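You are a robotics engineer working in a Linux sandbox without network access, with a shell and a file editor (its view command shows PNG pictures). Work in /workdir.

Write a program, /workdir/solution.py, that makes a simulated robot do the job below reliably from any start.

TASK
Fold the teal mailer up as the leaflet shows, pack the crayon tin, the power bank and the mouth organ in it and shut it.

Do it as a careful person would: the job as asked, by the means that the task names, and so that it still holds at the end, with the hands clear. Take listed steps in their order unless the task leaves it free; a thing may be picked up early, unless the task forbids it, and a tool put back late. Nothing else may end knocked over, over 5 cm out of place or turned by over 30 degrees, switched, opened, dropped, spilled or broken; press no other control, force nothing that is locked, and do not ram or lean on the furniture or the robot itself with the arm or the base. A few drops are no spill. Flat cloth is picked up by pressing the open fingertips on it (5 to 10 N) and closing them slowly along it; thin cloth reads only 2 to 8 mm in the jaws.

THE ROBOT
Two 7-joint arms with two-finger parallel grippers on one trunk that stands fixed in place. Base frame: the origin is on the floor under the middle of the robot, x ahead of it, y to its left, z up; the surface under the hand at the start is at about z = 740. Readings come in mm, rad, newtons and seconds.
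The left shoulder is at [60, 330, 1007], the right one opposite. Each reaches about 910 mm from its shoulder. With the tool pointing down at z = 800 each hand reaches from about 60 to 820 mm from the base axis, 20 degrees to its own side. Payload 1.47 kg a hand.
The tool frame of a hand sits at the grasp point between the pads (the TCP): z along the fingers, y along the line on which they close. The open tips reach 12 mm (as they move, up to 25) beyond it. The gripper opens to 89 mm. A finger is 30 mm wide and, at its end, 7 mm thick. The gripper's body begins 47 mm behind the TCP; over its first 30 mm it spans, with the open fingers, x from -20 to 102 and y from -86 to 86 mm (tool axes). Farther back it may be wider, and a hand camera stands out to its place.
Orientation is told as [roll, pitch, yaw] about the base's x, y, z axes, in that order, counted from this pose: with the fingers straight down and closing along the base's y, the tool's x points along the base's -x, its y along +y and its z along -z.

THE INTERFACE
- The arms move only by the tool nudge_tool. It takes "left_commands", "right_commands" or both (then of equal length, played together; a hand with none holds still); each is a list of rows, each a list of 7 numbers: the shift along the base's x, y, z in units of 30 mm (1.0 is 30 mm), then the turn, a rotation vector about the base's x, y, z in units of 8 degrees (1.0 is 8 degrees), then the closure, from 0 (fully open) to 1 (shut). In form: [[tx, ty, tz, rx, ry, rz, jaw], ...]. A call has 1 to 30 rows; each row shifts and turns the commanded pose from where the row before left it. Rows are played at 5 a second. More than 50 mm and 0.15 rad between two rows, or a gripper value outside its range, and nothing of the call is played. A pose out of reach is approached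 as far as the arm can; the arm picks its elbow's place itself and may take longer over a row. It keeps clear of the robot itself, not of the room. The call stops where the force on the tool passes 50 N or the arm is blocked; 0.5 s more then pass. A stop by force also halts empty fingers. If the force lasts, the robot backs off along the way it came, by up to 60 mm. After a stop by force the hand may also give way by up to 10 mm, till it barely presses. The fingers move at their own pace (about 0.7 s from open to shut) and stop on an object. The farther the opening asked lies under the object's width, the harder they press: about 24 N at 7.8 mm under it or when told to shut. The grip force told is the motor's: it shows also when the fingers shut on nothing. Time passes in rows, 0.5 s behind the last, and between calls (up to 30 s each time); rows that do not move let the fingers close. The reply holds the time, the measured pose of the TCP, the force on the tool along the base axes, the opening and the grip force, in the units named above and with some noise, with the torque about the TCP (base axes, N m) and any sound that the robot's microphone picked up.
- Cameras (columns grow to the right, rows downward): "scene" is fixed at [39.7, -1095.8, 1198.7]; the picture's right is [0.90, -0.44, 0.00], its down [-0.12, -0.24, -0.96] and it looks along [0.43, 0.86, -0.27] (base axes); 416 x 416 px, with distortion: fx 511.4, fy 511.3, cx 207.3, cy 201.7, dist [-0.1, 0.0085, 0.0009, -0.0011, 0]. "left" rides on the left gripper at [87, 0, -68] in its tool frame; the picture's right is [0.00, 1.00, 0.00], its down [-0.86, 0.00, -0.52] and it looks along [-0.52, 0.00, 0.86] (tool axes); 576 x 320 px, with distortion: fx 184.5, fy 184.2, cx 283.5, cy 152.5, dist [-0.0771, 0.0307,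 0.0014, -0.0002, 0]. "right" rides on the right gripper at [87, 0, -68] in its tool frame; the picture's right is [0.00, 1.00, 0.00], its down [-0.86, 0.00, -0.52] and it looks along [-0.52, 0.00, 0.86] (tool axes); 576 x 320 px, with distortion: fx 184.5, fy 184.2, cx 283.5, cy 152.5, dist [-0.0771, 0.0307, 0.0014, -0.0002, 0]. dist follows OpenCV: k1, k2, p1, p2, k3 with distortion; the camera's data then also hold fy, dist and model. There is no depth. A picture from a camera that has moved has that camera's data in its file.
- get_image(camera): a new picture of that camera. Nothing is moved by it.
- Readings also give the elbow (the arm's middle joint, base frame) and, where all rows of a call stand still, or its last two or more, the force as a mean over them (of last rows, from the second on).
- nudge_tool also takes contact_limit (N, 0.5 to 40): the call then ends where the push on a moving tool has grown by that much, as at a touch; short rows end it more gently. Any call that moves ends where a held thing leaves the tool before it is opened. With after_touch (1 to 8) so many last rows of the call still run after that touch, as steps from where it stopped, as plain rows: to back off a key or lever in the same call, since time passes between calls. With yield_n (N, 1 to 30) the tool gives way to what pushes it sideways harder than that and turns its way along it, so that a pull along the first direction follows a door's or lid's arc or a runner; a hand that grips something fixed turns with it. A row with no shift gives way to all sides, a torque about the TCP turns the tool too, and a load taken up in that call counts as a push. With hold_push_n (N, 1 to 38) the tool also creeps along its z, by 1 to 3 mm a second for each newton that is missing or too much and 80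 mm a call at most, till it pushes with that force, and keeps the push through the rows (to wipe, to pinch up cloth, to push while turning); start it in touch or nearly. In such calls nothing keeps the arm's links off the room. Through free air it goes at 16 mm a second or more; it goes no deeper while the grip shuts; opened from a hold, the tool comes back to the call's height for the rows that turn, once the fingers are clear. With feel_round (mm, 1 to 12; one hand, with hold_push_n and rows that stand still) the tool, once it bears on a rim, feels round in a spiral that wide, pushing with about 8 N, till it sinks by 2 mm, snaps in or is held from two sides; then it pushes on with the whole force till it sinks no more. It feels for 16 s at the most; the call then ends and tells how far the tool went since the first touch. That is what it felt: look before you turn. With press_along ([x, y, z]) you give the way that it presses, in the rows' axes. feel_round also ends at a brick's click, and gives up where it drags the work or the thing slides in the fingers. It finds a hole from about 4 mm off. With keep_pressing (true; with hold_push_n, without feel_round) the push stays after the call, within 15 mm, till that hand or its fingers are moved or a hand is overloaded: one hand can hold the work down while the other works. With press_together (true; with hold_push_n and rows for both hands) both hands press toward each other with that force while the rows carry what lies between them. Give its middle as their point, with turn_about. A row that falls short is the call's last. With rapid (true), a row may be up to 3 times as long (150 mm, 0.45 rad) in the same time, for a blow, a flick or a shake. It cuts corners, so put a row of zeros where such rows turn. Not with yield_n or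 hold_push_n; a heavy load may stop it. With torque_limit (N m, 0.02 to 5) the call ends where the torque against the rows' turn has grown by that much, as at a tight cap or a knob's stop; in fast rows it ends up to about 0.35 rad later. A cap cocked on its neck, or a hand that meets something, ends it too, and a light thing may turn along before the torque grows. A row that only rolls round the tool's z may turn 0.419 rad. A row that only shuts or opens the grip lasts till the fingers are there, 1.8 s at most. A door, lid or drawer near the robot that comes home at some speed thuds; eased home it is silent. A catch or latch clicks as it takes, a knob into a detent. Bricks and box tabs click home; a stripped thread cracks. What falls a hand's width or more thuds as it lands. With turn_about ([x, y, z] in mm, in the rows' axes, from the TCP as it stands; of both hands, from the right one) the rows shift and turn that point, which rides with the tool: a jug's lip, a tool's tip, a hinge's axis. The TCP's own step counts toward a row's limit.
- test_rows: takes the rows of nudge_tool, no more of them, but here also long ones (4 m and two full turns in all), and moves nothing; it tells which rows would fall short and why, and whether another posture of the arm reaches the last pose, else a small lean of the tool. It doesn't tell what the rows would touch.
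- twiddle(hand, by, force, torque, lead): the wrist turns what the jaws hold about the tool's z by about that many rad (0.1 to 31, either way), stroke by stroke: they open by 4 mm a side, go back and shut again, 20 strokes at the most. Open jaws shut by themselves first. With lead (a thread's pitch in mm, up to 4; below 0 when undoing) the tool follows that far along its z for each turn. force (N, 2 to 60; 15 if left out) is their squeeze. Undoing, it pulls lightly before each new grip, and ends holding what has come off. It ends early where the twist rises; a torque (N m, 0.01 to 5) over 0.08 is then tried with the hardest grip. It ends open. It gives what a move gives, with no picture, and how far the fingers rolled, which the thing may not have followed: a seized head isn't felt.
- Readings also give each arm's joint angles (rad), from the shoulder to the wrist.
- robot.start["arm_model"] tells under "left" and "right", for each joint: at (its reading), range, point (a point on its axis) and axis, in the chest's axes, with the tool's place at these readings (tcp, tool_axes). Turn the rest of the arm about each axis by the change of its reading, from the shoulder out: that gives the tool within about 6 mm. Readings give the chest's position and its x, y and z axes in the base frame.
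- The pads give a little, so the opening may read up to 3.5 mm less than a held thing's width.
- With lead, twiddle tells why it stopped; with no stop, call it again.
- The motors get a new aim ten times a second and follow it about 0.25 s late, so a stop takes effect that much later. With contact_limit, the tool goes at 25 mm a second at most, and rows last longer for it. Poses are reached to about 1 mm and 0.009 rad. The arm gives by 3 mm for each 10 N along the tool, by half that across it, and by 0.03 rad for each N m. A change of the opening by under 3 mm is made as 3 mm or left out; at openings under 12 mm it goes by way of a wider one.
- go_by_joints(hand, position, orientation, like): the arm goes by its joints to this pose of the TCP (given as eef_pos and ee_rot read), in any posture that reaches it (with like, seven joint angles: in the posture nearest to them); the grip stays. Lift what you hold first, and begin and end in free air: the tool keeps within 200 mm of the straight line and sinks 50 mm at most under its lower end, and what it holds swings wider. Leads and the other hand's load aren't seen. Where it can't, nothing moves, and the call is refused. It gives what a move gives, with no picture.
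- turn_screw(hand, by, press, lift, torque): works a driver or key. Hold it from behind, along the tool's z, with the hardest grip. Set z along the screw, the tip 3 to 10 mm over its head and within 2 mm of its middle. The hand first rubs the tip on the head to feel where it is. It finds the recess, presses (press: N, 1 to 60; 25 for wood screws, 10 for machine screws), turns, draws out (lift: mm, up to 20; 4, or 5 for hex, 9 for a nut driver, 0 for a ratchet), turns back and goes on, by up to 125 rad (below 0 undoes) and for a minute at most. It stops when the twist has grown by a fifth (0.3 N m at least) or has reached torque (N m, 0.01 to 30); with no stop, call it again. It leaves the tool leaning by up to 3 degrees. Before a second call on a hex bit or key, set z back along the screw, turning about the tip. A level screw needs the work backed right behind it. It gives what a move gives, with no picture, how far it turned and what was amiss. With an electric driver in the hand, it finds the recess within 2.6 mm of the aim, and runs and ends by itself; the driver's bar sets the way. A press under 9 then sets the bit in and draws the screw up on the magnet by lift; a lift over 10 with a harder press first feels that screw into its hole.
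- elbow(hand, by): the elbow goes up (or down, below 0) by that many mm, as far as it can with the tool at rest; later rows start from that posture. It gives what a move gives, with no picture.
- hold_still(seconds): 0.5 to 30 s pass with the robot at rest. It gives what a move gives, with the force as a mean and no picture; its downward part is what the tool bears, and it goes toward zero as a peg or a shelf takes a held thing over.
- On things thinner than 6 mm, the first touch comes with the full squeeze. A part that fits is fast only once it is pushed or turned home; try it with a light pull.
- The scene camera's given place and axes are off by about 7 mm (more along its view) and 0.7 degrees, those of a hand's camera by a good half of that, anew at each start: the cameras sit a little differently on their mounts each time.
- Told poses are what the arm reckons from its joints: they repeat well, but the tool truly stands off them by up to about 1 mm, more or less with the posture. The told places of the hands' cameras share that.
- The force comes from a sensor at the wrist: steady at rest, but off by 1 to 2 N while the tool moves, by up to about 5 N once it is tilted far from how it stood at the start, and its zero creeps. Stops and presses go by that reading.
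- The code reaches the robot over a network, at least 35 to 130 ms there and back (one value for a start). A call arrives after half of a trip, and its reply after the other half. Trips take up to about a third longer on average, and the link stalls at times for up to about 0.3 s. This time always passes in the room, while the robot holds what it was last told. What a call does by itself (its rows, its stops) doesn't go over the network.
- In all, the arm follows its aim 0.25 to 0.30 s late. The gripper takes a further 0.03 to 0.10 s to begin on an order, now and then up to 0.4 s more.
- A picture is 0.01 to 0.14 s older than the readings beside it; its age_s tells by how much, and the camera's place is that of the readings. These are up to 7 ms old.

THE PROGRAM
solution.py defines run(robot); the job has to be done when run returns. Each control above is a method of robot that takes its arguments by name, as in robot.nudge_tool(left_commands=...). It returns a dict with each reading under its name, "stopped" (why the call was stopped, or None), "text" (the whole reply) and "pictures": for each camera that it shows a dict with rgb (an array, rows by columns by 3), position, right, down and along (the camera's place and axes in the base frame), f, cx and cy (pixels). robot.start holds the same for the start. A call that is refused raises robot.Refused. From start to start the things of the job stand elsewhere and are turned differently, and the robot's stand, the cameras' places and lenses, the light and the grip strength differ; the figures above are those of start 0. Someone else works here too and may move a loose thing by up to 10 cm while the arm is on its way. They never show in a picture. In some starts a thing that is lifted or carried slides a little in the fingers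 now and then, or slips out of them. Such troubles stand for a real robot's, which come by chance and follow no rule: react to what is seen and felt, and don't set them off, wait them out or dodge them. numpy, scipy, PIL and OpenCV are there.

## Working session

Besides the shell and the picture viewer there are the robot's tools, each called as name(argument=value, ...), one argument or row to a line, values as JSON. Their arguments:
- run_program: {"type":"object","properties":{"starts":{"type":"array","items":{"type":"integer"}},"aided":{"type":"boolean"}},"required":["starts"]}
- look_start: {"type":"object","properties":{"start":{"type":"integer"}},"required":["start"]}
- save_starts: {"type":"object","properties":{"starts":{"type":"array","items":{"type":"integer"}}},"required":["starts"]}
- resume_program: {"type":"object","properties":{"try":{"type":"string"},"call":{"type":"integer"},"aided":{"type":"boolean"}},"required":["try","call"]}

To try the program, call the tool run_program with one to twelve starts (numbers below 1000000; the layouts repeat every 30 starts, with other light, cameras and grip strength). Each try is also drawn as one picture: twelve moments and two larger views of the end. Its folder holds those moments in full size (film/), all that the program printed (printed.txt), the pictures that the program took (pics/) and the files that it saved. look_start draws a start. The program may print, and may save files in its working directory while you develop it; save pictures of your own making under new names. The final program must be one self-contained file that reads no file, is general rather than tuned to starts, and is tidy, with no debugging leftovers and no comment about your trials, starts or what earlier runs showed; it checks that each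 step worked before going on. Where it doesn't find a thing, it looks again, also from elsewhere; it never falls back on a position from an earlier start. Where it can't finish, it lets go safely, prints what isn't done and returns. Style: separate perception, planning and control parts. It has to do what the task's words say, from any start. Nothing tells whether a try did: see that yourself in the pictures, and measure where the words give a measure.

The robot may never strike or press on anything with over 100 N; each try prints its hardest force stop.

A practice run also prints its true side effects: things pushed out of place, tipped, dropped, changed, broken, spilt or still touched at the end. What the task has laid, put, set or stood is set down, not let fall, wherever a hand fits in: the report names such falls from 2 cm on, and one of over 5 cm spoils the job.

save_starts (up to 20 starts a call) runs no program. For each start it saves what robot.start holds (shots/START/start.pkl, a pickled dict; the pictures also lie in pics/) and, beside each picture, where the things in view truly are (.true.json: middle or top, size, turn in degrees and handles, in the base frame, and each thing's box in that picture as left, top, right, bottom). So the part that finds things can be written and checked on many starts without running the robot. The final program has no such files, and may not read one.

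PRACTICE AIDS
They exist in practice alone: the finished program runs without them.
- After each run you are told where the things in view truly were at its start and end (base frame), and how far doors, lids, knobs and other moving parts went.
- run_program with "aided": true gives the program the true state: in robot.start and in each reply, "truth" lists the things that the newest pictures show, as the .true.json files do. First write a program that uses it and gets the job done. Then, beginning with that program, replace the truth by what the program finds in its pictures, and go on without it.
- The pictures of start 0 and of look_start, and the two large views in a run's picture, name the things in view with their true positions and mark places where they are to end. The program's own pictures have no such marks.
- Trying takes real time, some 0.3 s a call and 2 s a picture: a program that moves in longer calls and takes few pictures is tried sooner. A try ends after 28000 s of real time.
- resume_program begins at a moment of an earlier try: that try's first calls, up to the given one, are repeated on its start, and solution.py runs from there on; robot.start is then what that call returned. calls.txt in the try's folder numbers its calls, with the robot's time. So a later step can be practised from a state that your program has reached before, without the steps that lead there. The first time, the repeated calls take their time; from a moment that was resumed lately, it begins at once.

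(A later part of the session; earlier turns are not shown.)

```bash
cd /workdir && ls && ls dev && wc -l dev/[a-f]_*.py && cat mk && cat dev/stub.py && cat dev/dbg.py
```

```text
__pycache__
dev
lg
m_scene0.png
m_scene1.png
m_scene2.png
mk
pics
runs
shots
show_true.py
solution.py
start0
summ.py
z.png
z2.png
a_geometry.py
b_control.py
c_model.py
d_eyes.py
dbg.py
e_plan.py
ed.py
edges.pkl
f_job.py
fake.py
kin.py
last.py
old
ops.py
stub.py
tv.py
vis.py
x1.py
x2.py
x3.py
x4.py
  132 dev/a_geometry.py
  150 dev/b_control.py
   83 dev/c_model.py
  364 dev/d_eyes.py
  294 dev/e_plan.py
  520 dev/f_job.py
 1543 total
#!/bin/bash
# mk exp.py : library + debug helpers + experiment
cd /workdir; cat dev/[a-f]_*.py dev/dbg.py "$@" > solution.py && python3 -m py_compile solution.py

class Watched(Eyes):
    "real eyes, errors logged against the truth; HELP: fall back on the truth where far off"
    def find_table(s,p,b):
        T,fd=super().find_table(p,b); log('TABLE %.1f %.2f foot %.0f'%(T.origin[0],T.yaw,fd(np.arange(-400,400,10)).min()),*[I(m[:3]) for m in s.mounts.values()]); return T,fd
    def measure_mailer(s,p,frame,folds,creases):
        r=super().measure_mailer(p,frame,folds,creases)
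        if 'teal mailer' not in truth(): return r
        T=true_folds(); F=true_frame()
        if r is None: log('SEE none'); return (F,{**folds,**{c:T[c] for c in creases if c in T}}) if HELP else None
        d=F.place_of(r[0]); log('SEE %.1f,%.1f,%.1f'%d,*['%s=%.0f(%.0f)'%(sh(c),r[1][c],T.get(c,999)) for c in creases])
        if not HELP: return r
        return (r[0] if np.abs(d).max()<4 else F),{**r[1],**{c:T[c] for c in creases if c in T and abs(T[c]-r[1][c])>10}}
    def mailer_in_place(s,*a):
        r=super().mailer_in_place(*a); log('INPLACE',r,*s.debug); return r
    def find_thing(s,thing,p,*a):
        r=super().find_thing(thing,p,*a); t=truth().get(thing.name)
        if not t: return r
        F=Frame(*t['centre'][:2],740,t['yaw']); d=r and np.array(F.place_of(r))
        if r: d[2]=wrap(d[2],180)
        log('SEE',thing.name,I(d) if r else None,'%.2f %.2f'%s.debug)
        return r if not HELP or r and np.abs(d).max()<6 else F
HELP=True
RESUME=None
def run(robot):
    J=DBG['job']=Job(Counted(robot,RESUME[1] if RESUME else 0)); J.eyes=Watched()
    if RESUME: load_state(J,'/workdir/runs/%s/state%d.pkl'%RESUME)
    J.run(); log('END',angs(J.arms,True))

import pickle,sys,time,traceback
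LOG=open('log.txt','w')
def log(*a): print(*a,file=LOG,flush=True)
SHORT={'left':'L','right':'R','front':'f','back':'b','wall':'W','ear':'E','outer':'o','inner':'i','top':'t','lid':'Lid','wing':'Wg','tuck':'Tk','flap':''}
DBG={'F':None,'last':{},'calls':0,'known':{},'job':None,'n':0}
def sh(k): return ''.join(SHORT.get(w,w) for w in k.split()).replace('LidWg','Wg')
def truth(a=None):
    for t in (a or DBG['job'].arms).reading.get('truth',[]): DBG['known'][t['name'].replace('teal mailer ','')]=t
    return DBG['known']
def true_folds():
    m={'front wall':'front','back wall':'back','tuck flap':'tuck'}
    return {m.get(k,k.replace(' wall top',' top').replace(' wall','').replace(' lid wing',' wing')):t['now'] for k,t in truth().items() if 'now' in t}
def angs(a,all=False):
    now={sh(k):t['now'] for k,t in sorted(truth(a).items()) if 'now' in t}
    ch={k:v for k,v in now.items() if abs(v-(0 if all else DBG['last'].get(k,0)))>1.5}
    DBG['last'].update(ch)
    return ' '.join('%s=%.0f'%kv for kv in ch.items())
def true_frame():
    t=truth()['teal mailer']; return Frame(t['centre'][0],t['centre'][1],740,t['yaw'])
def I(v): return ','.join('%.0f'%(x+1e-9) for x in v).replace('-0,','0,')
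def st(a,tag,hs=HANDS,j=False):
    F=DBG['job'].mailer or Frame(0,0,740,0)
    o=['#%d %.0fs'%(DBG['calls'],a.reading['clock']),tag]
    for h in hs:
        o.append(f"{h[0]}({I(F.to_local(a.tip(h)))})")
        f=F.R.T@a.force(h)
        if np.linalg.norm(f)>2.5: o.append(f"F({I(f)})")
        if 1<a.opening(h)<87: o.append('o%.0f'%a.opening(h))
        J=np.degrees(a.reading[h+'_joint angles'])
        if j or J[5]<8 or abs(J[6])>169 or abs(J[2])>50 or J[3]>172 or J[3]<10: o.append('J'+I(J))
    T=truth(a); m=T.get('teal mailer')
    if m:
        s='M(%s)y%.0f t%.0f'%(I(F.to_local(m['centre'])),wrap(m['yaw']-F.yaw),m['tilt'])
        if s!=DBG.get('M'): o.append(s)
        DBG['M']=s
    for t in THINGS:
        if t.name in T:
            c=np.array(T[t.name]['centre'])
            if np.linalg.norm(c-DBG.get(t.name,0))>4: o.append('%s(%s)y%.0f t%.0f'%(t.name.split()[1],I(c),T[t.name]['yaw'],T[t.name]['tilt'])); DBG[t.name]=c
    o.append(angs(a))
    if a.reading.get('stopped'): o.append('STOP '+a.reading['stopped'][:70])
    o+=DBG.pop('sounds',[])
    log(*o)
def _wrap(name):
    f=getattr(Arms,name)
    def g(self,*args,**kw):
        fr=sys._getframe(1)
        while fr.f_code.co_name in('travel','lift','set_opening','both','g','hold','approach'): fr=fr.f_back
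        hs=list(args[0]) if name=='move' else [args[0]] if name in('hold_down','touch') else []
        try: return f(self,*args,**kw)
        finally: st(self,'%s:%s'%(fr.f_code.co_name[:12],name[:4] if name!='move' else fr.f_lineno),hs)
    setattr(Arms,name,g)
for _n in('move','hold_down','wait','touch'): _wrap(_n)
_picture=Arms.picture
def picture(self,hand):
    p=_picture(self,hand); J=DBG['job']; fr=sys._getframe(1)
    while fr.f_code.co_name.startswith('<'): fr=fr.f_back
    q={**p,'pose':tuple(p['pose']),'rgb':cv2.imencode('.png',np.ascontiguousarray(p['rgb']))[1],'truth':dict(truth(self)),'fresh':[t['name'] for t in self.reading.get('truth',[])],'who':fr.f_code.co_name+'<'+fr.f_back.f_code.co_name,'guess':J.mailer and (*J.mailer.origin,J.mailer.yaw),'folds':dict(J.folds),'call':DBG['calls']}
    with open('pictures.pkl','ab') as f: pickle.dump(q,f)
    return p
Arms.picture=picture
class Counted:
    def __init__(s,r,n=0): s.r=r; s.start=r.start; s.Refused=r.Refused; DBG['calls']=n
    def __getattr__(s,k):
        f=getattr(s.r,k)
        def g(**kw):
            DBG['calls']+=1; r=f(**kw)
            DBG.setdefault('sounds',[]).extend('SOUND '+l[:60] for l in r.get('text','').split('\n') if 'heard' in l)
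            return r
        return g
_attempt=Job.attempt
def attempt(self,what,*a,**k):
    log('==== #%d'%DBG['calls'],what,angs(self.arms,True)); save_state(self,what); return _attempt(self,what,*a,**k)
Job.attempt=attempt
def save_state(J,what):
    fr=lambda f:f and (*f.origin,f.yaw)
    S={'what':what,'table':fr(J.table),'mailer':fr(J.mailer),'folds':dict(J.folds),'places':{t.name:fr(f) for t,f in J.places.items()},'packed':[t.name for t in J.packed],'locked':list(J.locked),'asked':dict(J.arms.asked),'known':DBG['known'],'depth':J.free_depth(np.arange(-500,501,20.)),'eyes':getattr(J.eyes,'mounts',None)}
    pickle.dump(S,open('state%d.pkl'%DBG['calls'],'wb'))
def load_state(J,path):
    S=pickle.load(open(path,'rb')); fr=lambda f:f and Frame(*f); th={t.name:t for t in THINGS}
    J.table=fr(S['table']); J.mailer=fr(S['mailer']); J.folds=S['folds']; J.places={th[n]:fr(f) for n,f in S['places'].items()}
    J.packed+=[th[n] for n in S['packed']]; J.locked|=set(S['locked']); J.arms.asked=S['asked']; DBG['known']=S['known']
    J.free_depth=lambda x:np.interp(x,np.arange(-500,501,20.),S['depth'])
    J.eyes.table,J.eyes.free_depth=J.table,J.free_depth
    if S['eyes'] is not None: J.eyes.mounts=S['eyes']
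    steps=J.steps(); i=[s[0] for s in steps].index(S['what']); J.steps=lambda:steps[i:]; J.survey=lambda:None
```

```bash
cd /workdir && cat dev/a_*.py dev/b_*.py
```

```text
"""Fold the teal mailer, pack it and shut it.

Lengths are in mm and angles in degrees. The mailer's frame has its origin on the table under the middle
of the mailer's floor, X to the mailer's right, Y toward its lid and Z up.
"""
import re
from collections import namedtuple

import cv2
import numpy as np
from scipy.optimize import least_squares
from scipy.spatial.transform import Rotation

# ======================================================================================== geometry

HANDS = ("left", "right")
SIDE = {"left": -1, "right": 1}
OTHER = {"left": "right", "right": "left"}
TOOL_DOWN = np.diag([-1.0, 1.0, -1.0])
TABLE_HEIGHT = 740.0
FULL_OPENING = 88.7
FINGER_HALF_WIDTH = 15.7
SHOULDER = {"left": np.array([60.0, 330.0, 1007.0]), "right": np.array([60.0, -330.0, 1007.0])}
WRIST_REACH, WRIST_TO_TCP = 700.0, 247.0

Pose = namedtuple("Pose", "p R opening")


class Mishap(Exception):
    """A motion did not go as planned; its step may be tried again."""


class Unfinished(Exception):
    """A step of the job could not be done."""


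def sin(angle):
    return np.sin(np.radians(angle))


def cos(angle):
    return np.cos(np.radians(angle))


def wrap(angle, period=360.0):
    return (angle + period / 2) % period - period / 2


def turn(axis, angle):
    """Rotation matrix about the axis 'x', 'y' or 'z'."""
    return Rotation.from_euler(axis, angle, degrees=True).as_matrix()


def tip_length(opening):
    """How far the fingertips reach beyond the TCP."""
    return np.sqrt(55.0 ** 2 - (opening / 2 - 9.0) ** 2) - 29.8


class Frame:
    """A level frame: an origin and a turn about the vertical."""

    def __init__(self, x, y, z, yaw):
        self.origin = np.array([x, y, z], float)
        self.yaw = float(yaw)
        self.R = turn("z", yaw)

    def to_base(self, points):
        return np.asarray(points, float) @ self.R.T + self.origin

    def to_local(self, points):
        return (np.asarray(points, float) - self.origin) @ self.R

    def shifted(self, x, y, turned=0.0):
        """The frame that stands at (x, y) in this one."""
        return Frame(*self.to_base([x, y, 0.0]), self.yaw + turned)

    def place_of(self, other):
        """The x, y and turn of another frame in this one."""
        return (*self.to_local(other.origin)[:2], wrap(other.yaw - self.yaw))

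    def hand(self, hand, point, spin=0.0, out=0.0, front=0.0, opening=0.0, at=(0.0, 0.0, 0.0), side=None):
        """The pose that brings the spot `at` of the fingertips (tool axes) to `point`.

        All is given as for the right hand and mirrored for the left. With no angles the fingers point down
        and close along X, the camera toward the front; `spin` turns the camera inward, `out` then leans
        the hand to its own side and `front` to the front.
        """
        s = side or SIDE[hand]
        R = self.R @ turn("x", front) @ turn("y", s * out) @ turn("z", 90 - s * spin) @ TOOL_DOWN
        spot = np.array([at[0], s * at[1], at[2] + tip_length(opening)])
        return Pose(self.to_base([s * point[0], point[1], point[2]]) - R @ spot, R, opening)


def split_attitude(hand, R):
    """An attitude as its lean (a rotation vector) and its turn about the vertical, within the wrist's range."""
    axis = np.cross([0.0, 0.0, -1.0], R[:, 2])
    size = np.linalg.norm(axis)
    lean = axis / size * np.arctan2(size, -R[2, 2]) if size > 1e-9 else np.zeros(3)
    level = Rotation.from_rotvec(-lean).as_matrix() @ R @ TOOL_DOWN
    middle = -SIDE[hand] * (150.0 + 0.9 * max(0.0, SIDE[hand] * np.degrees(lean[0])))
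    return lean, middle + wrap(np.degrees(np.arctan2(level[1, 0], level[0, 0])) - middle)


def join_attitude(lean, twist):
    return Rotation.from_rotvec(lean).as_matrix() @ turn("z", twist) @ TOOL_DOWN


def raised(pose, by):
    return pose._replace(p=pose.p + [0.0, 0.0, by])


def shifted(pose, frame, x=0.0, y=0.0, z=0.0):
    return pose._replace(p=pose.p + frame.R @ [x, y, z])


def backed_off(pose, by):
    return pose._replace(p=pose.p - pose.R[:, 2] * by)


def opened(pose, opening):
    return pose._replace(opening=opening)


def sweep(start, end, step=10.0):
    return np.linspace(start, end, max(1, int(np.ceil(abs(end - start) / step))) + 1)


def within_reach(hand, pose):
    """The pose, drawn in toward the shoulder on its own level if the wrist would not get there."""
    arm = pose.p - WRIST_TO_TCP * pose.R[:, 2] - SHOULDER[hand]
    share = np.sqrt(WRIST_REACH ** 2 - arm[2] ** 2) / np.linalg.norm(arm[:2])
    return pose._replace(p=pose.p - max(0.0, 1 - share) * arm * [1, 1, 0])

# ========================================================================================= control

class Arms:
    """Moves the two hands along lists of poses."""

    ROW_SHIFT, ROW_TURN, ROWS_PER_CALL, ROWS_PER_SECOND = 30.0, 8.0, 30, 5.0
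    SIDE_STIFFNESS, PRESS_STIFFNESS = 1.8, 1.7
    TRAVEL_GAP = 260.0

    def __init__(self, robot):
        self.robot = robot
        self.reading = robot.start
        self.asked = {hand: min(robot.start[hand + "_opening"], FULL_OPENING) for hand in HANDS}
        self.slack = {hand: np.zeros(3) for hand in HANDS}
        self.clicks = 0

    def pose(self, hand):
        R = Rotation.from_euler("xyz", self.reading[hand + "_ee_rot"]).as_matrix() @ TOOL_DOWN
        return Pose(np.array(self.reading[hand + "_eef_pos"], float), R, self.asked[hand])

    def tip(self, hand):
        pose = self.pose(hand)
        return pose.p + pose.R[:, 2] * tip_length(self.opening(hand))

    def force(self, hand):
        return np.array(self.reading[hand + "_ft_force"], float)

    def opening(self, hand):
        return self.reading[hand + "_opening"]

    def shoulder_twist(self, hand):
        return abs(np.degrees(self.reading[hand + "_joint angles"][2]))

    def _row(self, shift, twist, opening):
        jaw = np.clip(1 - opening / FULL_OPENING, 0, 1)
        return [float(v) for v in (*(shift / self.ROW_SHIFT), *(np.degrees(twist) / self.ROW_TURN), jaw)]

    def _rows(self, ways, speed):
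        """Rows for all hands, which pass their n-th poses together, and the leg that each row belongs to."""
        here = {hand: self.pose(hand)._replace(p=self.pose(hand).p + self.slack[hand]) for hand in ways}
        rows, leg_of_row = {hand: [] for hand in ways}, []
        for i in range(max(len(way) for way in ways.values())):
            goals = {hand: way[i] if i < len(way) and way[i] else here[hand] for hand, way in ways.items()}
            legs, count = {}, 1.0
            for hand, goal in goals.items():
                lean0, twist0 = split_attitude(hand, here[hand].R)
                lean1, twist1 = split_attitude(hand, goal.R)
                legs[hand] = lean0, twist0, lean1 - lean0, twist1 - twist0
                angle = np.hypot(np.degrees(np.linalg.norm(lean1 - lean0)), twist1 - twist0)
                length = np.linalg.norm(goal.p - here[hand].p)
                count = max(count, length * self.ROWS_PER_SECOND / speed, angle / 7.5)
            count = int(np.ceil(count - 1e-6))
            leg_of_row += [i] * count
            for hand, goal in goals.items():
                lean, twist, more_lean, more_twist = legs[hand]
                last = here[hand].R
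                for k in range(1, count + 1):
                    R = join_attitude(lean + more_lean * k / count, twist + more_twist * k / count)
                    step = Rotation.from_matrix(R @ last.T).as_rotvec()
                    rows[hand].append(self._row((goal.p - here[hand].p) / count, step, goal.opening))
                    last = R
            here = goals
        for hand, way in ways.items():
            self.asked[hand] = here[hand].opening
            if any(way):
                self.slack[hand] = np.zeros(3)
        return rows, leg_of_row

    def _note(self, reply):
        self.reading = {**self.reading, "stopped": None, **reply}
        self.clicks += sum(line.count("click") for line in reply["text"].splitlines() if line.startswith("heard"))

    def _play(self, ways, speed, **options):
        """Plays the ways; returns why they were stopped and in which leg, or None."""
        rows, leg_of_row = self._rows(ways, speed)
        for i in range(0, len(leg_of_row), self.ROWS_PER_CALL):
            commands = {hand + "_commands": r[i:i + self.ROWS_PER_CALL] for hand, r in rows.items()}
            self._note(self.robot.nudge_tool(**commands, **options))
            if self.reading["stopped"]:
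                row = re.search(r"row (\d+)", self.reading["stopped"])
                return self.reading["stopped"], leg_of_row[i + int(row.group(1)) - 1 if row else i]
        return None

    def move(self, ways, speed=200.0, carrying=False):
        """Plays the ways ({hand: poses}); None in a way is a short halt. Card that leaves the fingers is no mishap."""
        for _ in range(4):
            stop = self._play(ways, speed)
            if stop is None:
                return self._check_arrival(ways)
            reason, leg = stop
            if carrying or "left the tool" not in reason:
                raise Mishap(reason)
            ways = {hand: [next((pose for pose in way[leg::-1] if pose), None)] + way[leg + 1:]
                    for hand, way in ways.items()}
        raise Mishap("the motion was stopped again and again")

    def _check_arrival(self, ways):
        for hand, way in ways.items():
            goal = next((pose for pose in reversed(way) if pose), None)
            if goal and np.linalg.norm(goal.p - self.pose(hand).p) > 25.0:
                raise Mishap(f"the {hand} hand fell short")

    def touch(self, hand, goal, force):
        """Goes slowly toward the goal until the hand meets something."""
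        self._play({hand: [goal]}, 25.0, contact_limit=force)

    def travel(self, goals, height):
        """Up to `height` over the table, across with the hands well apart, and down to the goals ({hand: pose})."""
        def aloft(poses):
            high = {hand: within_reach(hand, raised(pose, max(0.0, TABLE_HEIGHT + height - pose.p[2])))
                    for hand, pose in poses.items()}
            crowding = max(0.0, self.TRAVEL_GAP - (poses["left"].p[1] - poses["right"].p[1]))
            return high, {hand: pose._replace(p=pose.p - [0, SIDE[hand] * crowding / 2, 0]) for hand, pose in high.items()}
        stations = [*aloft({hand: self.pose(hand) for hand in HANDS}), *reversed(aloft(goals)), goals]
        self.move({hand: [station[hand] for station in stations] for hand in HANDS})

    def take_posture(self, hand, pose, joints):
        """Goes to a pose in the posture that is nearest to `joints`."""
        angles = Rotation.from_matrix(pose.R @ TOOL_DOWN).as_euler("xyz")
        self._note(self.robot.go_by_joints(hand=hand, position=pose.p.tolist(), orientation=angles.tolist(),
                                           like=joints.tolist()))

    def lift(self, hand, by):
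        self.move({hand: [raised(self.pose(hand), by)]})

    def set_opening(self, hand, opening):
        self.move({hand: [opened(self.pose(hand), opening)]})

    def hold_down(self, hand, force):
        """Presses straight down, with no push to the side, and keeps pressing until this hand moves again."""
        still = self._row(np.zeros(3), np.zeros(3), self.asked[hand])
        shift = np.zeros(3)
        for attempt in range(4):
            rows = [self._row(shift, np.zeros(3), self.asked[hand])] + [still] * (2 if attempt else 4)
            self._note(self.robot.nudge_tool(**{hand + "_commands": rows}, hold_push_n=force,
                                             keep_pressing=True, press_along=[0, 0, -1]))
            self.slack[hand] = self.slack[hand] + shift
            shift = self.force(hand) * [1, 1, 0] / self.SIDE_STIFFNESS
            if np.linalg.norm(self.force(hand)[:2]) < 2.0:
                break
        self.slack[hand][2] = -self.force(hand)[2] / self.PRESS_STIFFNESS

    def wait(self, seconds):
        self._note(self.robot.hold_still(seconds=seconds))

    def picture(self, hand):
        """A picture from the camera on this hand, with the hand's name and pose added."""
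        self._note(self.robot.get_image(camera=hand))
        return {**self.reading["pictures"][hand], "hand": hand, "pose": opened(self.pose(hand), self.opening(hand))}
```

```bash
cd /workdir && cat dev/c_*.py dev/d_*.py
```

```text
# ================================================================================ the mailer's model

CARD = 3.0
WALL_HINGE_Y = 56.5
EAR_HINGE_X = 89.9
SIDE_HINGE_X = 93.2
WING_HINGE_X = 82.0
WALL = 65.1
LID = 109.6
TUCK = 58.3
LID_HINGE_Y = 121.6
TUCK_HINGE_Y = 231.2
BOX_HEIGHT = 68.0
UPRIGHT = 90.0

Thing = namedtuple("Thing", "name length width height top colour")
THINGS = (Thing("crayon tin", 88.0, 50.0, 16.0, (88.0, 50.0), "yellow"),
          Thing("power bank", 90.0, 45.0, 16.0, (90.0, 45.0), "pink"),
          Thing("mouth organ", 100.0, 27.0, 18.0, (89.0, 25.0), None))

Panel = namedtuple("Panel", "parent hinge outward outline")


def _panels():
    """The blank's panels in its flat state: parent, a point of the crease, the way out from it, the outline."""
    def both_sides(half):
        return half + [(-x, y) for x, y in reversed(half)]

    panels = {
        "floor": Panel(None, (0, 0), (0, 0), both_sides([(93.2, -56.5), (93.2, 56.5)])),
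        "front": Panel("floor", (0, -56.5), (0, -1),
                       both_sides([(89.9, -56.5), (89.9, -120.5), (11, -120.5), (8, -113.5), (3, -110.5)])),
        "back": Panel("floor", (0, 56.5), (0, 1), both_sides([(89.9, 56.5), (89.9, 121.6)])),
        "lid": Panel("back", (0, 121.6), (0, 1), both_sides([(82, 121.6), (82, 231.2)])),
        "tuck": Panel("lid", (0, 231.2), (0, 1),
                      both_sides([(78, 231.2), (78, 267), (75, 278), (68, 286), (57, 289.5)])),
    }
    ear = [(89.9, 58.5), (141, 60), (141, 103), (118, 116), (89.9, 118)]
    wing = [(82, 124), (100, 130), (117, 143), (130, 157), (138, 171), (138, 207), (82, 224)]
    for name, s in SIDE.items():
        def add(part, parent, x, outline):
            panels[f"{name} {part}"] = Panel(parent, (s * x, 0), (s, 0), [(s * u, v) for u, v in outline])
        add("front ear", "front", 89.9, [(u, -v) for u, v in ear])
        add("back ear", "back", 89.9, ear)
        add("wing", "lid", 82.0, wing)
        add("outer", "floor", 93.2, [(93.2, -55.5), (158.3, -55.5), (158.3, 55.5), (93.2, 55.5)])
        add("top", f"{name} outer", 158.3, [(158.3, -55), (165.1, -55), (165.1, 55), (158.3, 55)])
        add("inner", f"{name} top", 165.1, [(165.1, -53.5), (227, -50.5), (227, 50.5), (165.1, 53.5)])
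    return panels


PANELS = _panels()


def panel_motions(folds):
    """For each panel the (R, t) that takes its flat points to their place with the creases at `folds`."""
    motions = {}
    for name, panel in PANELS.items():
        if panel.parent is None:
            motions[name] = np.eye(3), np.zeros(3)
            continue
        axis = np.array([panel.outward[1], -panel.outward[0], 0.0])
        own = Rotation.from_rotvec(axis * np.radians(folds.get(name, 0.0))).as_matrix()
        hinge = np.array([*panel.hinge, CARD / 2])
        R, t = motions[panel.parent]
        motions[name] = R @ own, R @ (hinge - own @ hinge) + t
    return motions



def along_outline(outline, spacing):
    """Points along a closed outline, each with the outward normal there."""
    corners = np.array(outline, float)
    sides = np.roll(corners, -1, 0) - corners
    handedness = np.sign(np.sum(corners[:, 0] * sides[:, 1] - corners[:, 1] * sides[:, 0]))
    points, normals = [], []
    for corner, side in zip(corners, sides):
        length = np.linalg.norm(side)
        count = max(1, round(length / spacing))
        points += [corner + side * (k + 0.5) / count for k in range(count)]
        normals += [handedness * np.array([side[1], -side[0]]) / length] * count
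    return np.array(points), np.array(normals)

# ====================================================================================== perception

WOOD = np.array([0.60, 0.48, 0.37], np.float32)


def table_grid(xs, ys, height):
    """Points over the table, in rows of equal x."""
    return np.stack([*np.meshgrid(xs, ys, indexing="ij"), np.full((len(xs), len(ys)), TABLE_HEIGHT + height)], -1)


def unit(vectors):
    return vectors / np.maximum(np.linalg.norm(vectors, axis=-1, keepdims=True), 1e-9)


class View:
    """One picture with its camera. Its colours are balanced on the table's wood."""

    def __init__(self, picture, mount):
        self.picture, self.hand = picture, picture["hand"]
        self.seat(mount)
        self.rgb = np.asarray(picture["rgb"], np.float32) / 255
        self.clear = 1 - self.outline_of(self._hand_parts(picture["pose"]), margin=3).astype(np.float32)
        self.clear[[0, 1, -2, -1]] = self.clear[:, [0, 1, -2, -1]] = 0
        pixels = self.project(table_grid(sweep(450, 780), sweep(-560, 560), 0))
        colours = self.sample(self.rgb, pixels)[self.sees(pixels)]
        colours = colours[colours[:, 0] > 0.85 * colours[:, 1]]
        if len(colours) > 50:
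            self.rgb *= WOOD / np.median(colours, axis=0)
        red, green, blue = cv2.split(cv2.GaussianBlur(self.rgb, (0, 0), 0.6))
        self.tealness = (green + blue) / 2 - red
        self.teal = (self.tealness > 0.015 + 0.12 * ((green + blue) / 2 + red)).astype(np.float32)
        self.pink = ((red + blue) / 2 - green > 0.02 + 0.12 * red).astype(np.float32)
        self.yellow = ((green - blue > 0.02 + 0.42 * green) & (red > 0.35)).astype(np.float32)

    def seat(self, mount):
        """Sets the camera where it was told to be, corrected by a shift and a turn in its own axes."""
        axes = np.array([self.picture[name] for name in ("right", "down", "along")], float)
        self.position = self.picture["position"] + mount[:3] @ axes
        self.axes = Rotation.from_rotvec(mount[3:], degrees=True).as_matrix() @ axes

    @staticmethod
    def _hand_parts(pose):
        gap, tip = pose.opening / 2, tip_length(pose.opening)
        finger = [(gap, tip), (gap + 7, tip), (gap + 16, tip - 36), (gap - 1, tip - 42)]
        knuckle = [(gap + 19, tip - 32), (gap + 2, tip - 32), (gap / 2, -55), (gap / 3 + 50, -62), (gap + 29, tip - 52)]
        parts = [[(x, s * y, z) for x in (-16, 16) for y, z in part] for s in (1, -1) for part in (finger, knuckle)]
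        parts.append([(x, y, z) for x in (-20, 24) for y in np.linspace(-52, 52, 9) for z in (-46, -70)])
        return [pose.p + np.array(part, float) @ pose.R.T for part in parts]

    def project(self, points):
        local = (points - self.position) @ self.axes.T
        x, y = (np.clip(local[..., i] / np.maximum(local[..., 2], 1.0), -2.5, 2.5) for i in (0, 1))
        k1, k2, p1, p2, k3 = self.picture["dist"]
        r2 = x * x + y * y
        gain = 1 + r2 * (k1 + r2 * (k2 + r2 * k3))
        u = x * gain + 2 * p1 * x * y + p2 * (r2 + 2 * x * x)
        v = y * gain + 2 * p2 * x * y + p1 * (r2 + 2 * y * y)
        return np.stack([self.picture["f"] * u + self.picture["cx"], self.picture["fy"] * v + self.picture["cy"]], -1)

    @staticmethod
    def sample(image, pixels):
        flat = pixels.reshape(-1, 2).astype(np.float32)
        rows = np.pad(flat, ((0, 512 - len(flat) % 512), (0, 0))).reshape(-1, 512, 2)
        values = cv2.remap(image, rows, None, cv2.INTER_LINEAR).reshape(-1, *image.shape[2:])
        return values[:len(flat)].reshape(*pixels.shape[:-1], *image.shape[2:])

    def sees(self, pixels):
        return self.sample(self.clear, pixels) > 0.99

    def outline_of(self, bodies, margin=0):
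        """A mask of where convex bodies, each given by points, appear."""
        mask = np.zeros(self.picture["rgb"].shape[:2], np.uint8)
        for body in bodies:
            cv2.fillConvexPoly(mask, cv2.convexHull(np.round(self.project(body) * 16).astype(np.int32)), 1, shift=4)
        return cv2.dilate(mask, np.ones((2 * margin + 1,) * 2, np.uint8))

    def steepest_fall(self, image, pixels, normals, reach):
        """How far along each normal the image falls most steeply, how steeply, and whether all that is in sight."""
        offsets = np.arange(-reach - 1.5, reach + 1.6, 0.5)
        lines = pixels[:, None] + offsets[:, None] * normals[:, None]
        values = self.sample(image, lines)
        falls = values[:, :-4] - values[:, 4:]
        best = 1 + (falls * (1 - 0.3 * (offsets[2:-2] / reach) ** 2))[:, 1:-1].argmax(1)
        before, at, after = (falls[np.arange(len(best)), best + k] for k in (-1, 0, 1))
        peak = np.clip((after - before) / np.maximum(2 * at - before - after, 1e-6) / 2, -1, 1)
        return offsets[2:-2][best] + 0.5 * peak, at, self.sees(lines).all(1)


class MailerShape:
    """Points round the outlines of all panels, which follow the mailer's place and its creases."""

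    def __init__(self):
        rims = [along_outline(panel.outline, 7.0) for panel in PANELS.values()]
        self.panel = np.concatenate([np.full(len(points), i) for i, (points, _) in enumerate(rims)])
        self.flat, normals = (np.pad(np.concatenate(part), ((0, 0), (0, 1))) for part in zip(*rims))
        self.ahead = self.flat + np.cross(normals, [0.0, 0.0, 1.0])
        self.solids = [np.array([(*point, z) for point in [*panel.outline, *points[::3]] for z in (0.0, CARD)])
                       for panel, (points, _) in zip(PANELS.values(), rims)]

    @staticmethod
    def placed(frame, folds, panel, flat):
        R, t = (np.array(part) for part in zip(*panel_motions(folds).values()))
        return frame.to_base(np.einsum("nij,nj->ni", R[panel], flat) + t[panel])

    def bodies(self, frame, folds):
        return [frame.to_base(solid @ R.T + t) for solid, (R, t) in zip(self.solids, panel_motions(folds).values())]

    def contour(self, view, frame, folds):
        """The points on the mailer's contour in a view: panels, flat places, pixels and outward normals."""
        lower, upper = (self.placed(frame, folds, self.panel, self.flat + [0, 0, z]) for z in (0, CARD))
        face = (((upper - lower) * (view.position - lower)).sum(1) > 0)[:, None] * [0, 0, CARD]
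        pixels, ahead = (view.project(self.placed(frame, folds, self.panel, flat + face))
                         for flat in (self.flat, self.ahead))
        covered = view.outline_of(self.bodies(frame, folds)).astype(np.float32)
        parts = []
        for sign in (1, -1):
            normals = sign * unit(ahead - pixels)[:, ::-1] * [1, -1]
            beyond = pixels[:, None] + np.array([2.5, 4.0, 5.5])[:, None] * normals[:, None]
            keep = (view.sample(covered, beyond).max(1) < 0.3) & view.sees(pixels)
            parts.append([part[keep] for part in (self.panel, self.flat + face, pixels, normals)])
        return [np.concatenate(part) for part in zip(*parts)]


class Eyes:
    """Finds the table, the mailer and the things in the pictures of the hands' cameras."""

    MOUNT_SPREAD = np.array([3.0, 3.0, 6.0, 0.4, 0.4, 0.4])

    def __init__(self):
        self.shape = MailerShape()
        self.mounts = {hand: np.zeros(6) for hand in HANDS}
        self.table = self.free_depth = None

    def views(self, pictures):
        return [View(picture, self.mounts[picture["hand"]]) for picture in pictures]

    # ------------------------------------------------------------------------------------ mailer

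    def find_blank(self, pictures):
        """The flat blank's frame, or None. Its known outline also shows how the cameras sit on their mounts."""
        views, cell = self.views(pictures), 5.0
        xs, ys = np.arange(0, 1200, cell), np.arange(-700, 700, cell)
        teal, seen = 0.0, 1e-3
        for view in views:
            pixels = view.project(table_grid(xs, ys, CARD))
            teal, seen = teal + view.sample(view.teal, pixels) * view.sees(pixels), seen + view.sees(pixels)
        best, half = (-np.inf,), 62
        for yaw in range(0, 360, 4):
            template = np.zeros((2 * half + 1,) * 2, np.float32)
            for body in self.shape.bodies(Frame(0, 0, 0, yaw), {}):
                cv2.fillConvexPoly(template, cv2.convexHull(np.round(body[:, 1::-1] / cell + half).astype(np.int32)), 1)
            template = 2 * template - cv2.dilate(template, np.ones((13, 13)))
            scores = cv2.matchTemplate((teal / seen).astype(np.float32), template, cv2.TM_CCORR)
            i, j = np.unravel_index(scores.argmax(), scores.shape)
            best = max(best, (scores[i, j], xs[i + half], ys[j + half], yaw))
        frame, _, agreement = self._fit(views, Frame(best[1], best[2], TABLE_HEIGHT, wrap(best[3])), {}, (), True)
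        return frame if agreement > 0.5 else None

    def measure_mailer(self, pictures, frame, folds, creases):
        """The mailer's frame and folds, from what they are expected to be; None if it is not to be seen."""
        views = self.views(pictures)
        for reach in (16.0, 120.0):
            place, angles = self._search_place(views, frame, folds, reach), dict(folds)
            for _ in range(2):
                for crease in creases:
                    angles[crease] = self._search_fold(views, place, angles, crease, folds[crease])
                place, angles, agreement = self._fit(views, place, angles, creases)
            if agreement > 0.6:
                return place, angles
        return None

    def mailer_in_place(self, pictures, frame, folds):
        """Whether the mailer's contour is, to within a few millimetres, where it is expected."""
        right = wrong = 0
        for view in self.views(pictures):
            panel, flat, pixels, normals = self.shape.contour(view, frame, folds)
            distances = np.linalg.norm(self.shape.placed(frame, folds, panel, flat) - view.position, axis=1)
            step = normals * (1.5 + 6 * view.picture["f"] / distances)[:, None]
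            inside, outside = (view.sample(view.teal, pixels + k * step) > 0.5 for k in (-1, 1))
            usable = view.sees(pixels - step) & view.sees(pixels + step)
            hidden = ~inside & (view.sample(view.rgb, pixels - step).max(1) < 0.2)
            right += (usable & inside & ~outside).sum()
            wrong += (usable & ~hidden & (outside | ~inside)).sum()
        self.debug = right, wrong
        return wrong <= 0.3 * right

    def _search_place(self, views, frame, folds, reach):
        """The place within `reach` at which the contour has the most teal inside and the least outside."""
        shifts = np.linspace(-reach, reach, 2 * int(np.sqrt(reach) * 1.2) + 1)
        turns = np.linspace(-1, 1, len(shifts) // 2 * 2 - 1) * (3 + reach / 4)
        scores = np.zeros((len(turns), len(shifts), len(shifts)))
        offsets = table_grid(shifts, shifts, -TABLE_HEIGHT)[:, :, None]
        for view in views:
            panel, flat, _, normals = (part[::3] for part in self.shape.contour(view, frame, folds))
            teal = cv2.GaussianBlur(view.teal, (0, 0), 2.0)
            for k, angle in enumerate(turns):
                pixels = view.project(self.shape.placed(frame.shifted(0, 0, angle), folds, panel, flat) + offsets)
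                scores[k] += (view.sample(teal, pixels - 3 * normals) - view.sample(teal, pixels + 3 * normals)).sum(-1)
        k, i, j = np.unravel_index(scores.argmax(), scores.shape)
        return Frame(*(frame.origin + offsets[i, j, 0]), frame.yaw + turns[k])

    def _search_fold(self, views, frame, folds, crease, expected):
        """The angle of one crease that explains the teal in the pictures best; where it cannot be seen, `expected`."""
        angles = expected + 6.0 * np.arange(-25, 26)
        angles = angles[(angles > -75) & (angles < (96 if crease in ("lid", "front", "back") else 125))]
        costs = 1.0 * abs(angles - expected)
        for view in views:
            misses = (1 - 2 * view.teal) * view.clear
            for k, angle in enumerate(angles):
                costs[k] += cv2.sumElems(misses * view.outline_of(self.shape.bodies(frame, {**folds, crease: angle})))[0]
        return angles[costs.argmin()]

    def _fit(self, views, frame, folds, creases, calibrate=False):
        """Fits the mailer's contour to the edges of the teal. Also tells the share of the contour that agrees."""
        def unpack(values):
            if calibrate:
                self.mounts = dict(zip(HANDS, values[-12:].reshape(2, 6)))
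                for view in views:
                    view.seat(self.mounts[view.hand])
            return frame.shifted(*values[:3]), {**folds, **dict(zip(creases, values[4:]))}

        def misfit(values):
            place, angles = unpack(values)
            errors = [((view.project(self.shape.placed(place, angles, panel, flat)) - edges) * normals).sum(1) + values[3]
                      for view, panel, flat, edges, normals in matches]
            return np.concatenate([*errors, (values - prior) / spread])

        prior = np.r_[0.0, 0.0, 0.0, 0.0, [folds[crease] for crease in creases], np.zeros(12 * calibrate)]
        spread = np.r_[50, 50, 20, 0.3, np.full(len(creases), 10.0), np.tile(self.MOUNT_SPREAD, 2 * calibrate)]
        leeway = np.r_[30, 30, 10, 2, np.full(len(creases), 12.0), np.tile(5 * self.MOUNT_SPREAD, 2 * calibrate)]
        values, count = prior, 0
        for reach in (10, 6, 3, 3) if calibrate else (6, 3):
            matches, count = [], 0
            for view in views:
                panel, flat, pixels, normals = self.shape.contour(view, *unpack(values))
                offsets, falls, in_sight = view.steepest_fall(view.tealness, pixels, normals, reach)
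                edges = pixels + offsets[:, None] * normals
                good = in_sight & (falls > 0.05) & (view.sample(view.teal, edges - 1.5 * normals) > 0.3)
                matches.append((view, panel[good], flat[good], edges[good], normals[good]))
                count += in_sight.sum()
            values = least_squares(misfit, values, bounds=(prior - leeway, prior + leeway), loss="cauchy",
                                   f_scale=reach / 4, max_nfev=12).x
        return *unpack(values), (abs(misfit(values)[:-len(values)]) < 1.5).sum() / max(count, 30)

    # ------------------------------------------------------------------------------------- table

    def find_table(self, pictures, blank):
        """The frame on the table's near edge, and a function that tells how far back the table is free at each x."""
        views = self.views(pictures)
        xs, rises, rows = np.arange(200.0, 520.0), [], []
        for view in views:
            ys = np.clip(view.position[1], -300, 300) + sweep(-250, 250)
            pixels = view.project(table_grid(xs, ys, 0))
            usable = view.sees(pixels) & (view.sample(cv2.dilate(view.teal, np.ones((5, 5))), pixels) == 0)
            red = np.where(usable, view.sample(view.rgb, pixels)[..., 0], np.nan)
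            if view.position[0] > 480:
                rises.append(np.nan_to_num(red[6:] - red[:-6]).T)
                rows.append(ys)
        rises, ys, xs = np.concatenate(rises), np.concatenate(rows), xs[3:-3]
        near = abs(xs - xs[rises.sum(0).argmax()]) < 12
        weights = np.maximum(rises[:, near] - 0.6 * rises[:, near].max(1, keepdims=True), 0)
        good = rises[:, near].max(1) > 0.08
        edges = weights[good] @ xs[near] / weights[good].sum(1)
        edge, slope = least_squares(lambda line: line[0] + line[1] * ys[good] - edges, [np.median(edges), 0.0],
                                    loss="cauchy").x
        self.table = Frame(edge, 0.0, TABLE_HEIGHT, -90 - np.degrees(np.arctan(slope)))
        self.free_depth = self._free_depth(views, self.table, blank)
        return self.table, self.free_depth

    def _free_depth(self, views, table, blank):
        """The table is free as far back as some view shows wood, or the blank, on it."""
        across, back = sweep(-500, 500, 5), sweep(330, 640, 5)
        points = table.to_base(table_grid(across, back, -TABLE_HEIGHT))
        seen, free = np.zeros((2, len(across), len(back)), bool)
        for view in views:
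            pixels = view.project(points)
            red, _, blue = np.moveaxis(view.sample(view.rgb, pixels), -1, 0)
            on_blank = view.sample(view.outline_of(self.shape.bodies(blank, {}), margin=3), pixels) > 0
            seen |= view.sees(pixels)
            free |= view.sees(pixels) & ((blue < 0.69 * red) | on_blank)
        taken = cv2.morphologyEx((seen & ~free).astype(np.uint8), cv2.MORPH_OPEN, np.ones((7, 13), np.uint8))
        taken = cv2.dilate(taken, np.ones((13, 1), np.uint8))
        depths = np.where(taken.any(1), back[taken.argmax(1)], back[-1])
        return lambda x: np.interp(x, across, depths)

    # ------------------------------------------------------------------------------------ things

    def find_thing(self, thing, pictures, mailer, folds):
        """The frame of a thing that lies on the table, its X along the thing, or None."""
        views, table, cell = self.views(pictures), self.table, 3.0
        xs, ys = np.arange(table.origin[0] - 40, 960, cell), np.arange(-700, 700, cell)
        points = table_grid(xs, ys, thing.height)
        slopes, likeness, weight = 0.0, 0.0, 1e-3
        for view in views:
            pixels = view.project(points)
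            on_mailer = view.sample(view.outline_of(self.shape.bodies(mailer, folds), margin=2), pixels) > 0
            usable = cv2.erode((view.sees(pixels) & ~on_mailer).astype(np.uint8), np.ones((3, 3)))
            usable = usable * (300 / np.linalg.norm(points - view.position, axis=-1)) ** 3
            colours = view.sample(view.rgb, pixels)
            along_x, along_y = (cv2.Sobel(colours, -1, *order) / 4 for order in ((0, 1), (1, 0)))
            tensor = np.stack([(a * b).mean(-1) for a, b in ((along_x, along_x), (along_x, along_y), (along_y, along_y))])
            slopes = slopes + usable * tensor / (tensor[0] + tensor[2] + 0.012)
            likeness = likeness + usable * view.sample(self._likeness(view, thing), pixels)
            weight = weight + usable
        slopes, likeness = (slopes / weight).astype(np.float32), (likeness / weight).astype(np.float32)
        yaws = np.arange(0, 180, 6)
        scores = np.array([self._rectangle_scores(slopes, likeness, *np.divide(thing.top, cell), yaw) for yaw in yaws])
        across, back, _ = np.moveaxis(table.to_local(points), -1, 0)
        scores[:, (back < 10) | (back > self.free_depth(across) - 10) | (weight < 0.1)] = -1
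        for _ in range(4):
            k, i, j = np.unravel_index(scores.argmax(), scores.shape)
            frame, strength = self.fit_thing(views, thing, Frame(xs[i], ys[j], TABLE_HEIGHT, yaws[k]))
            self.debug = scores[k, i, j], strength
            if strength > 0.16 and scores[k, i, j] > (0.55 if thing.colour else 0.15):
                return frame
            scores[:, np.hypot(*np.meshgrid(xs - xs[i], ys - ys[j], indexing="ij")) < 40] = -1
        return None

    @staticmethod
    def _likeness(view, thing):
        others = [getattr(view, colour) for colour in ("teal", "pink", "yellow") if colour != thing.colour]
        return (getattr(view, thing.colour) if thing.colour else 0.0) - np.max(others, axis=0)

    @staticmethod
    def _rectangle_scores(slopes, likeness, length, width, yaw):
        """For each cell, how much a rectangle centred there has edges on all its sides and the right colour within."""
        u, v = (table_grid(*[np.arange(-22, 23)] * 2, 0) @ turn("z", yaw)).transpose(2, 0, 1)[:2]

        def mean_over(image, region):
            return cv2.filter2D(image, -1, (region / region.sum()).astype(np.float32))
        ends = slopes[0] * cos(yaw) ** 2 + slopes[1] * sin(2 * yaw) + slopes[2] * sin(yaw) ** 2
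        sides = slopes[0] + slopes[2] - ends
        edges = [mean_over(ends - sides / 2, (abs(u - s * length / 2) < 1) & (abs(v) < width / 2)) for s in (1, -1)]
        edges += [mean_over(sides - ends / 2, (abs(v - s * width / 2) < 1) & (abs(u) < length / 2)) for s in (1, -1)]
        return (np.mean(np.sqrt(np.maximum(edges, 0)), axis=0) ** 2
                + mean_over(likeness, (abs(u) < length / 2) & (abs(v) < width / 2)))

    @staticmethod
    def fit_thing(views, thing, frame):
        """Fits a box with its foot at `frame` to the edges in the views. Also tells how strong these are."""
        half = np.array([thing.length, thing.width]) / 2
        rim, normals = (np.pad(part, ((0, 0), (0, 1)))
                        for part in along_outline(half * [(1, 1), (-1, 1), (-1, -1), (1, -1)], 4.0))

        def strengths(places):
            total, count = 0.0, 1e-3
            for view in views:
                facing = ((frame.to_local(view.position) - rim) * normals).sum(1) > 40
                points = np.r_[rim * [*np.divide(thing.top, 2 * half), 0] + [0, 0, thing.height], rim[facing]]
                ahead = points + np.cross(np.r_[normals, normals[facing]], [0, 0, 1])
                step = unit(view.project(frame.to_base(ahead)) - view.project(frame.to_base(points)))[:, ::-1] * [1, -1]
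                pixels = view.project(np.array([place.to_base(points) for place in places]))
                change = np.linalg.norm(view.sample(view.rgb, pixels + step) - view.sample(view.rgb, pixels - step), axis=-1)
                weights = view.sees(view.project(frame.to_base(points))) / np.sum((view.position - frame.origin) ** 2)
                total, count = total + (change / (change + 0.25) * view.sees(pixels)) @ weights, count + weights.sum()
            return total / count * np.ones(len(places))

        for size in (2.0, 1.0, 0.4):
            steps = size * np.arange(-3, 4)
            places = [frame.shifted(x, y, angle) for x in steps for y in steps for angle in steps]
            found = strengths(places)
            frame = places[found.argmax()]
        return frame, found.max()
```

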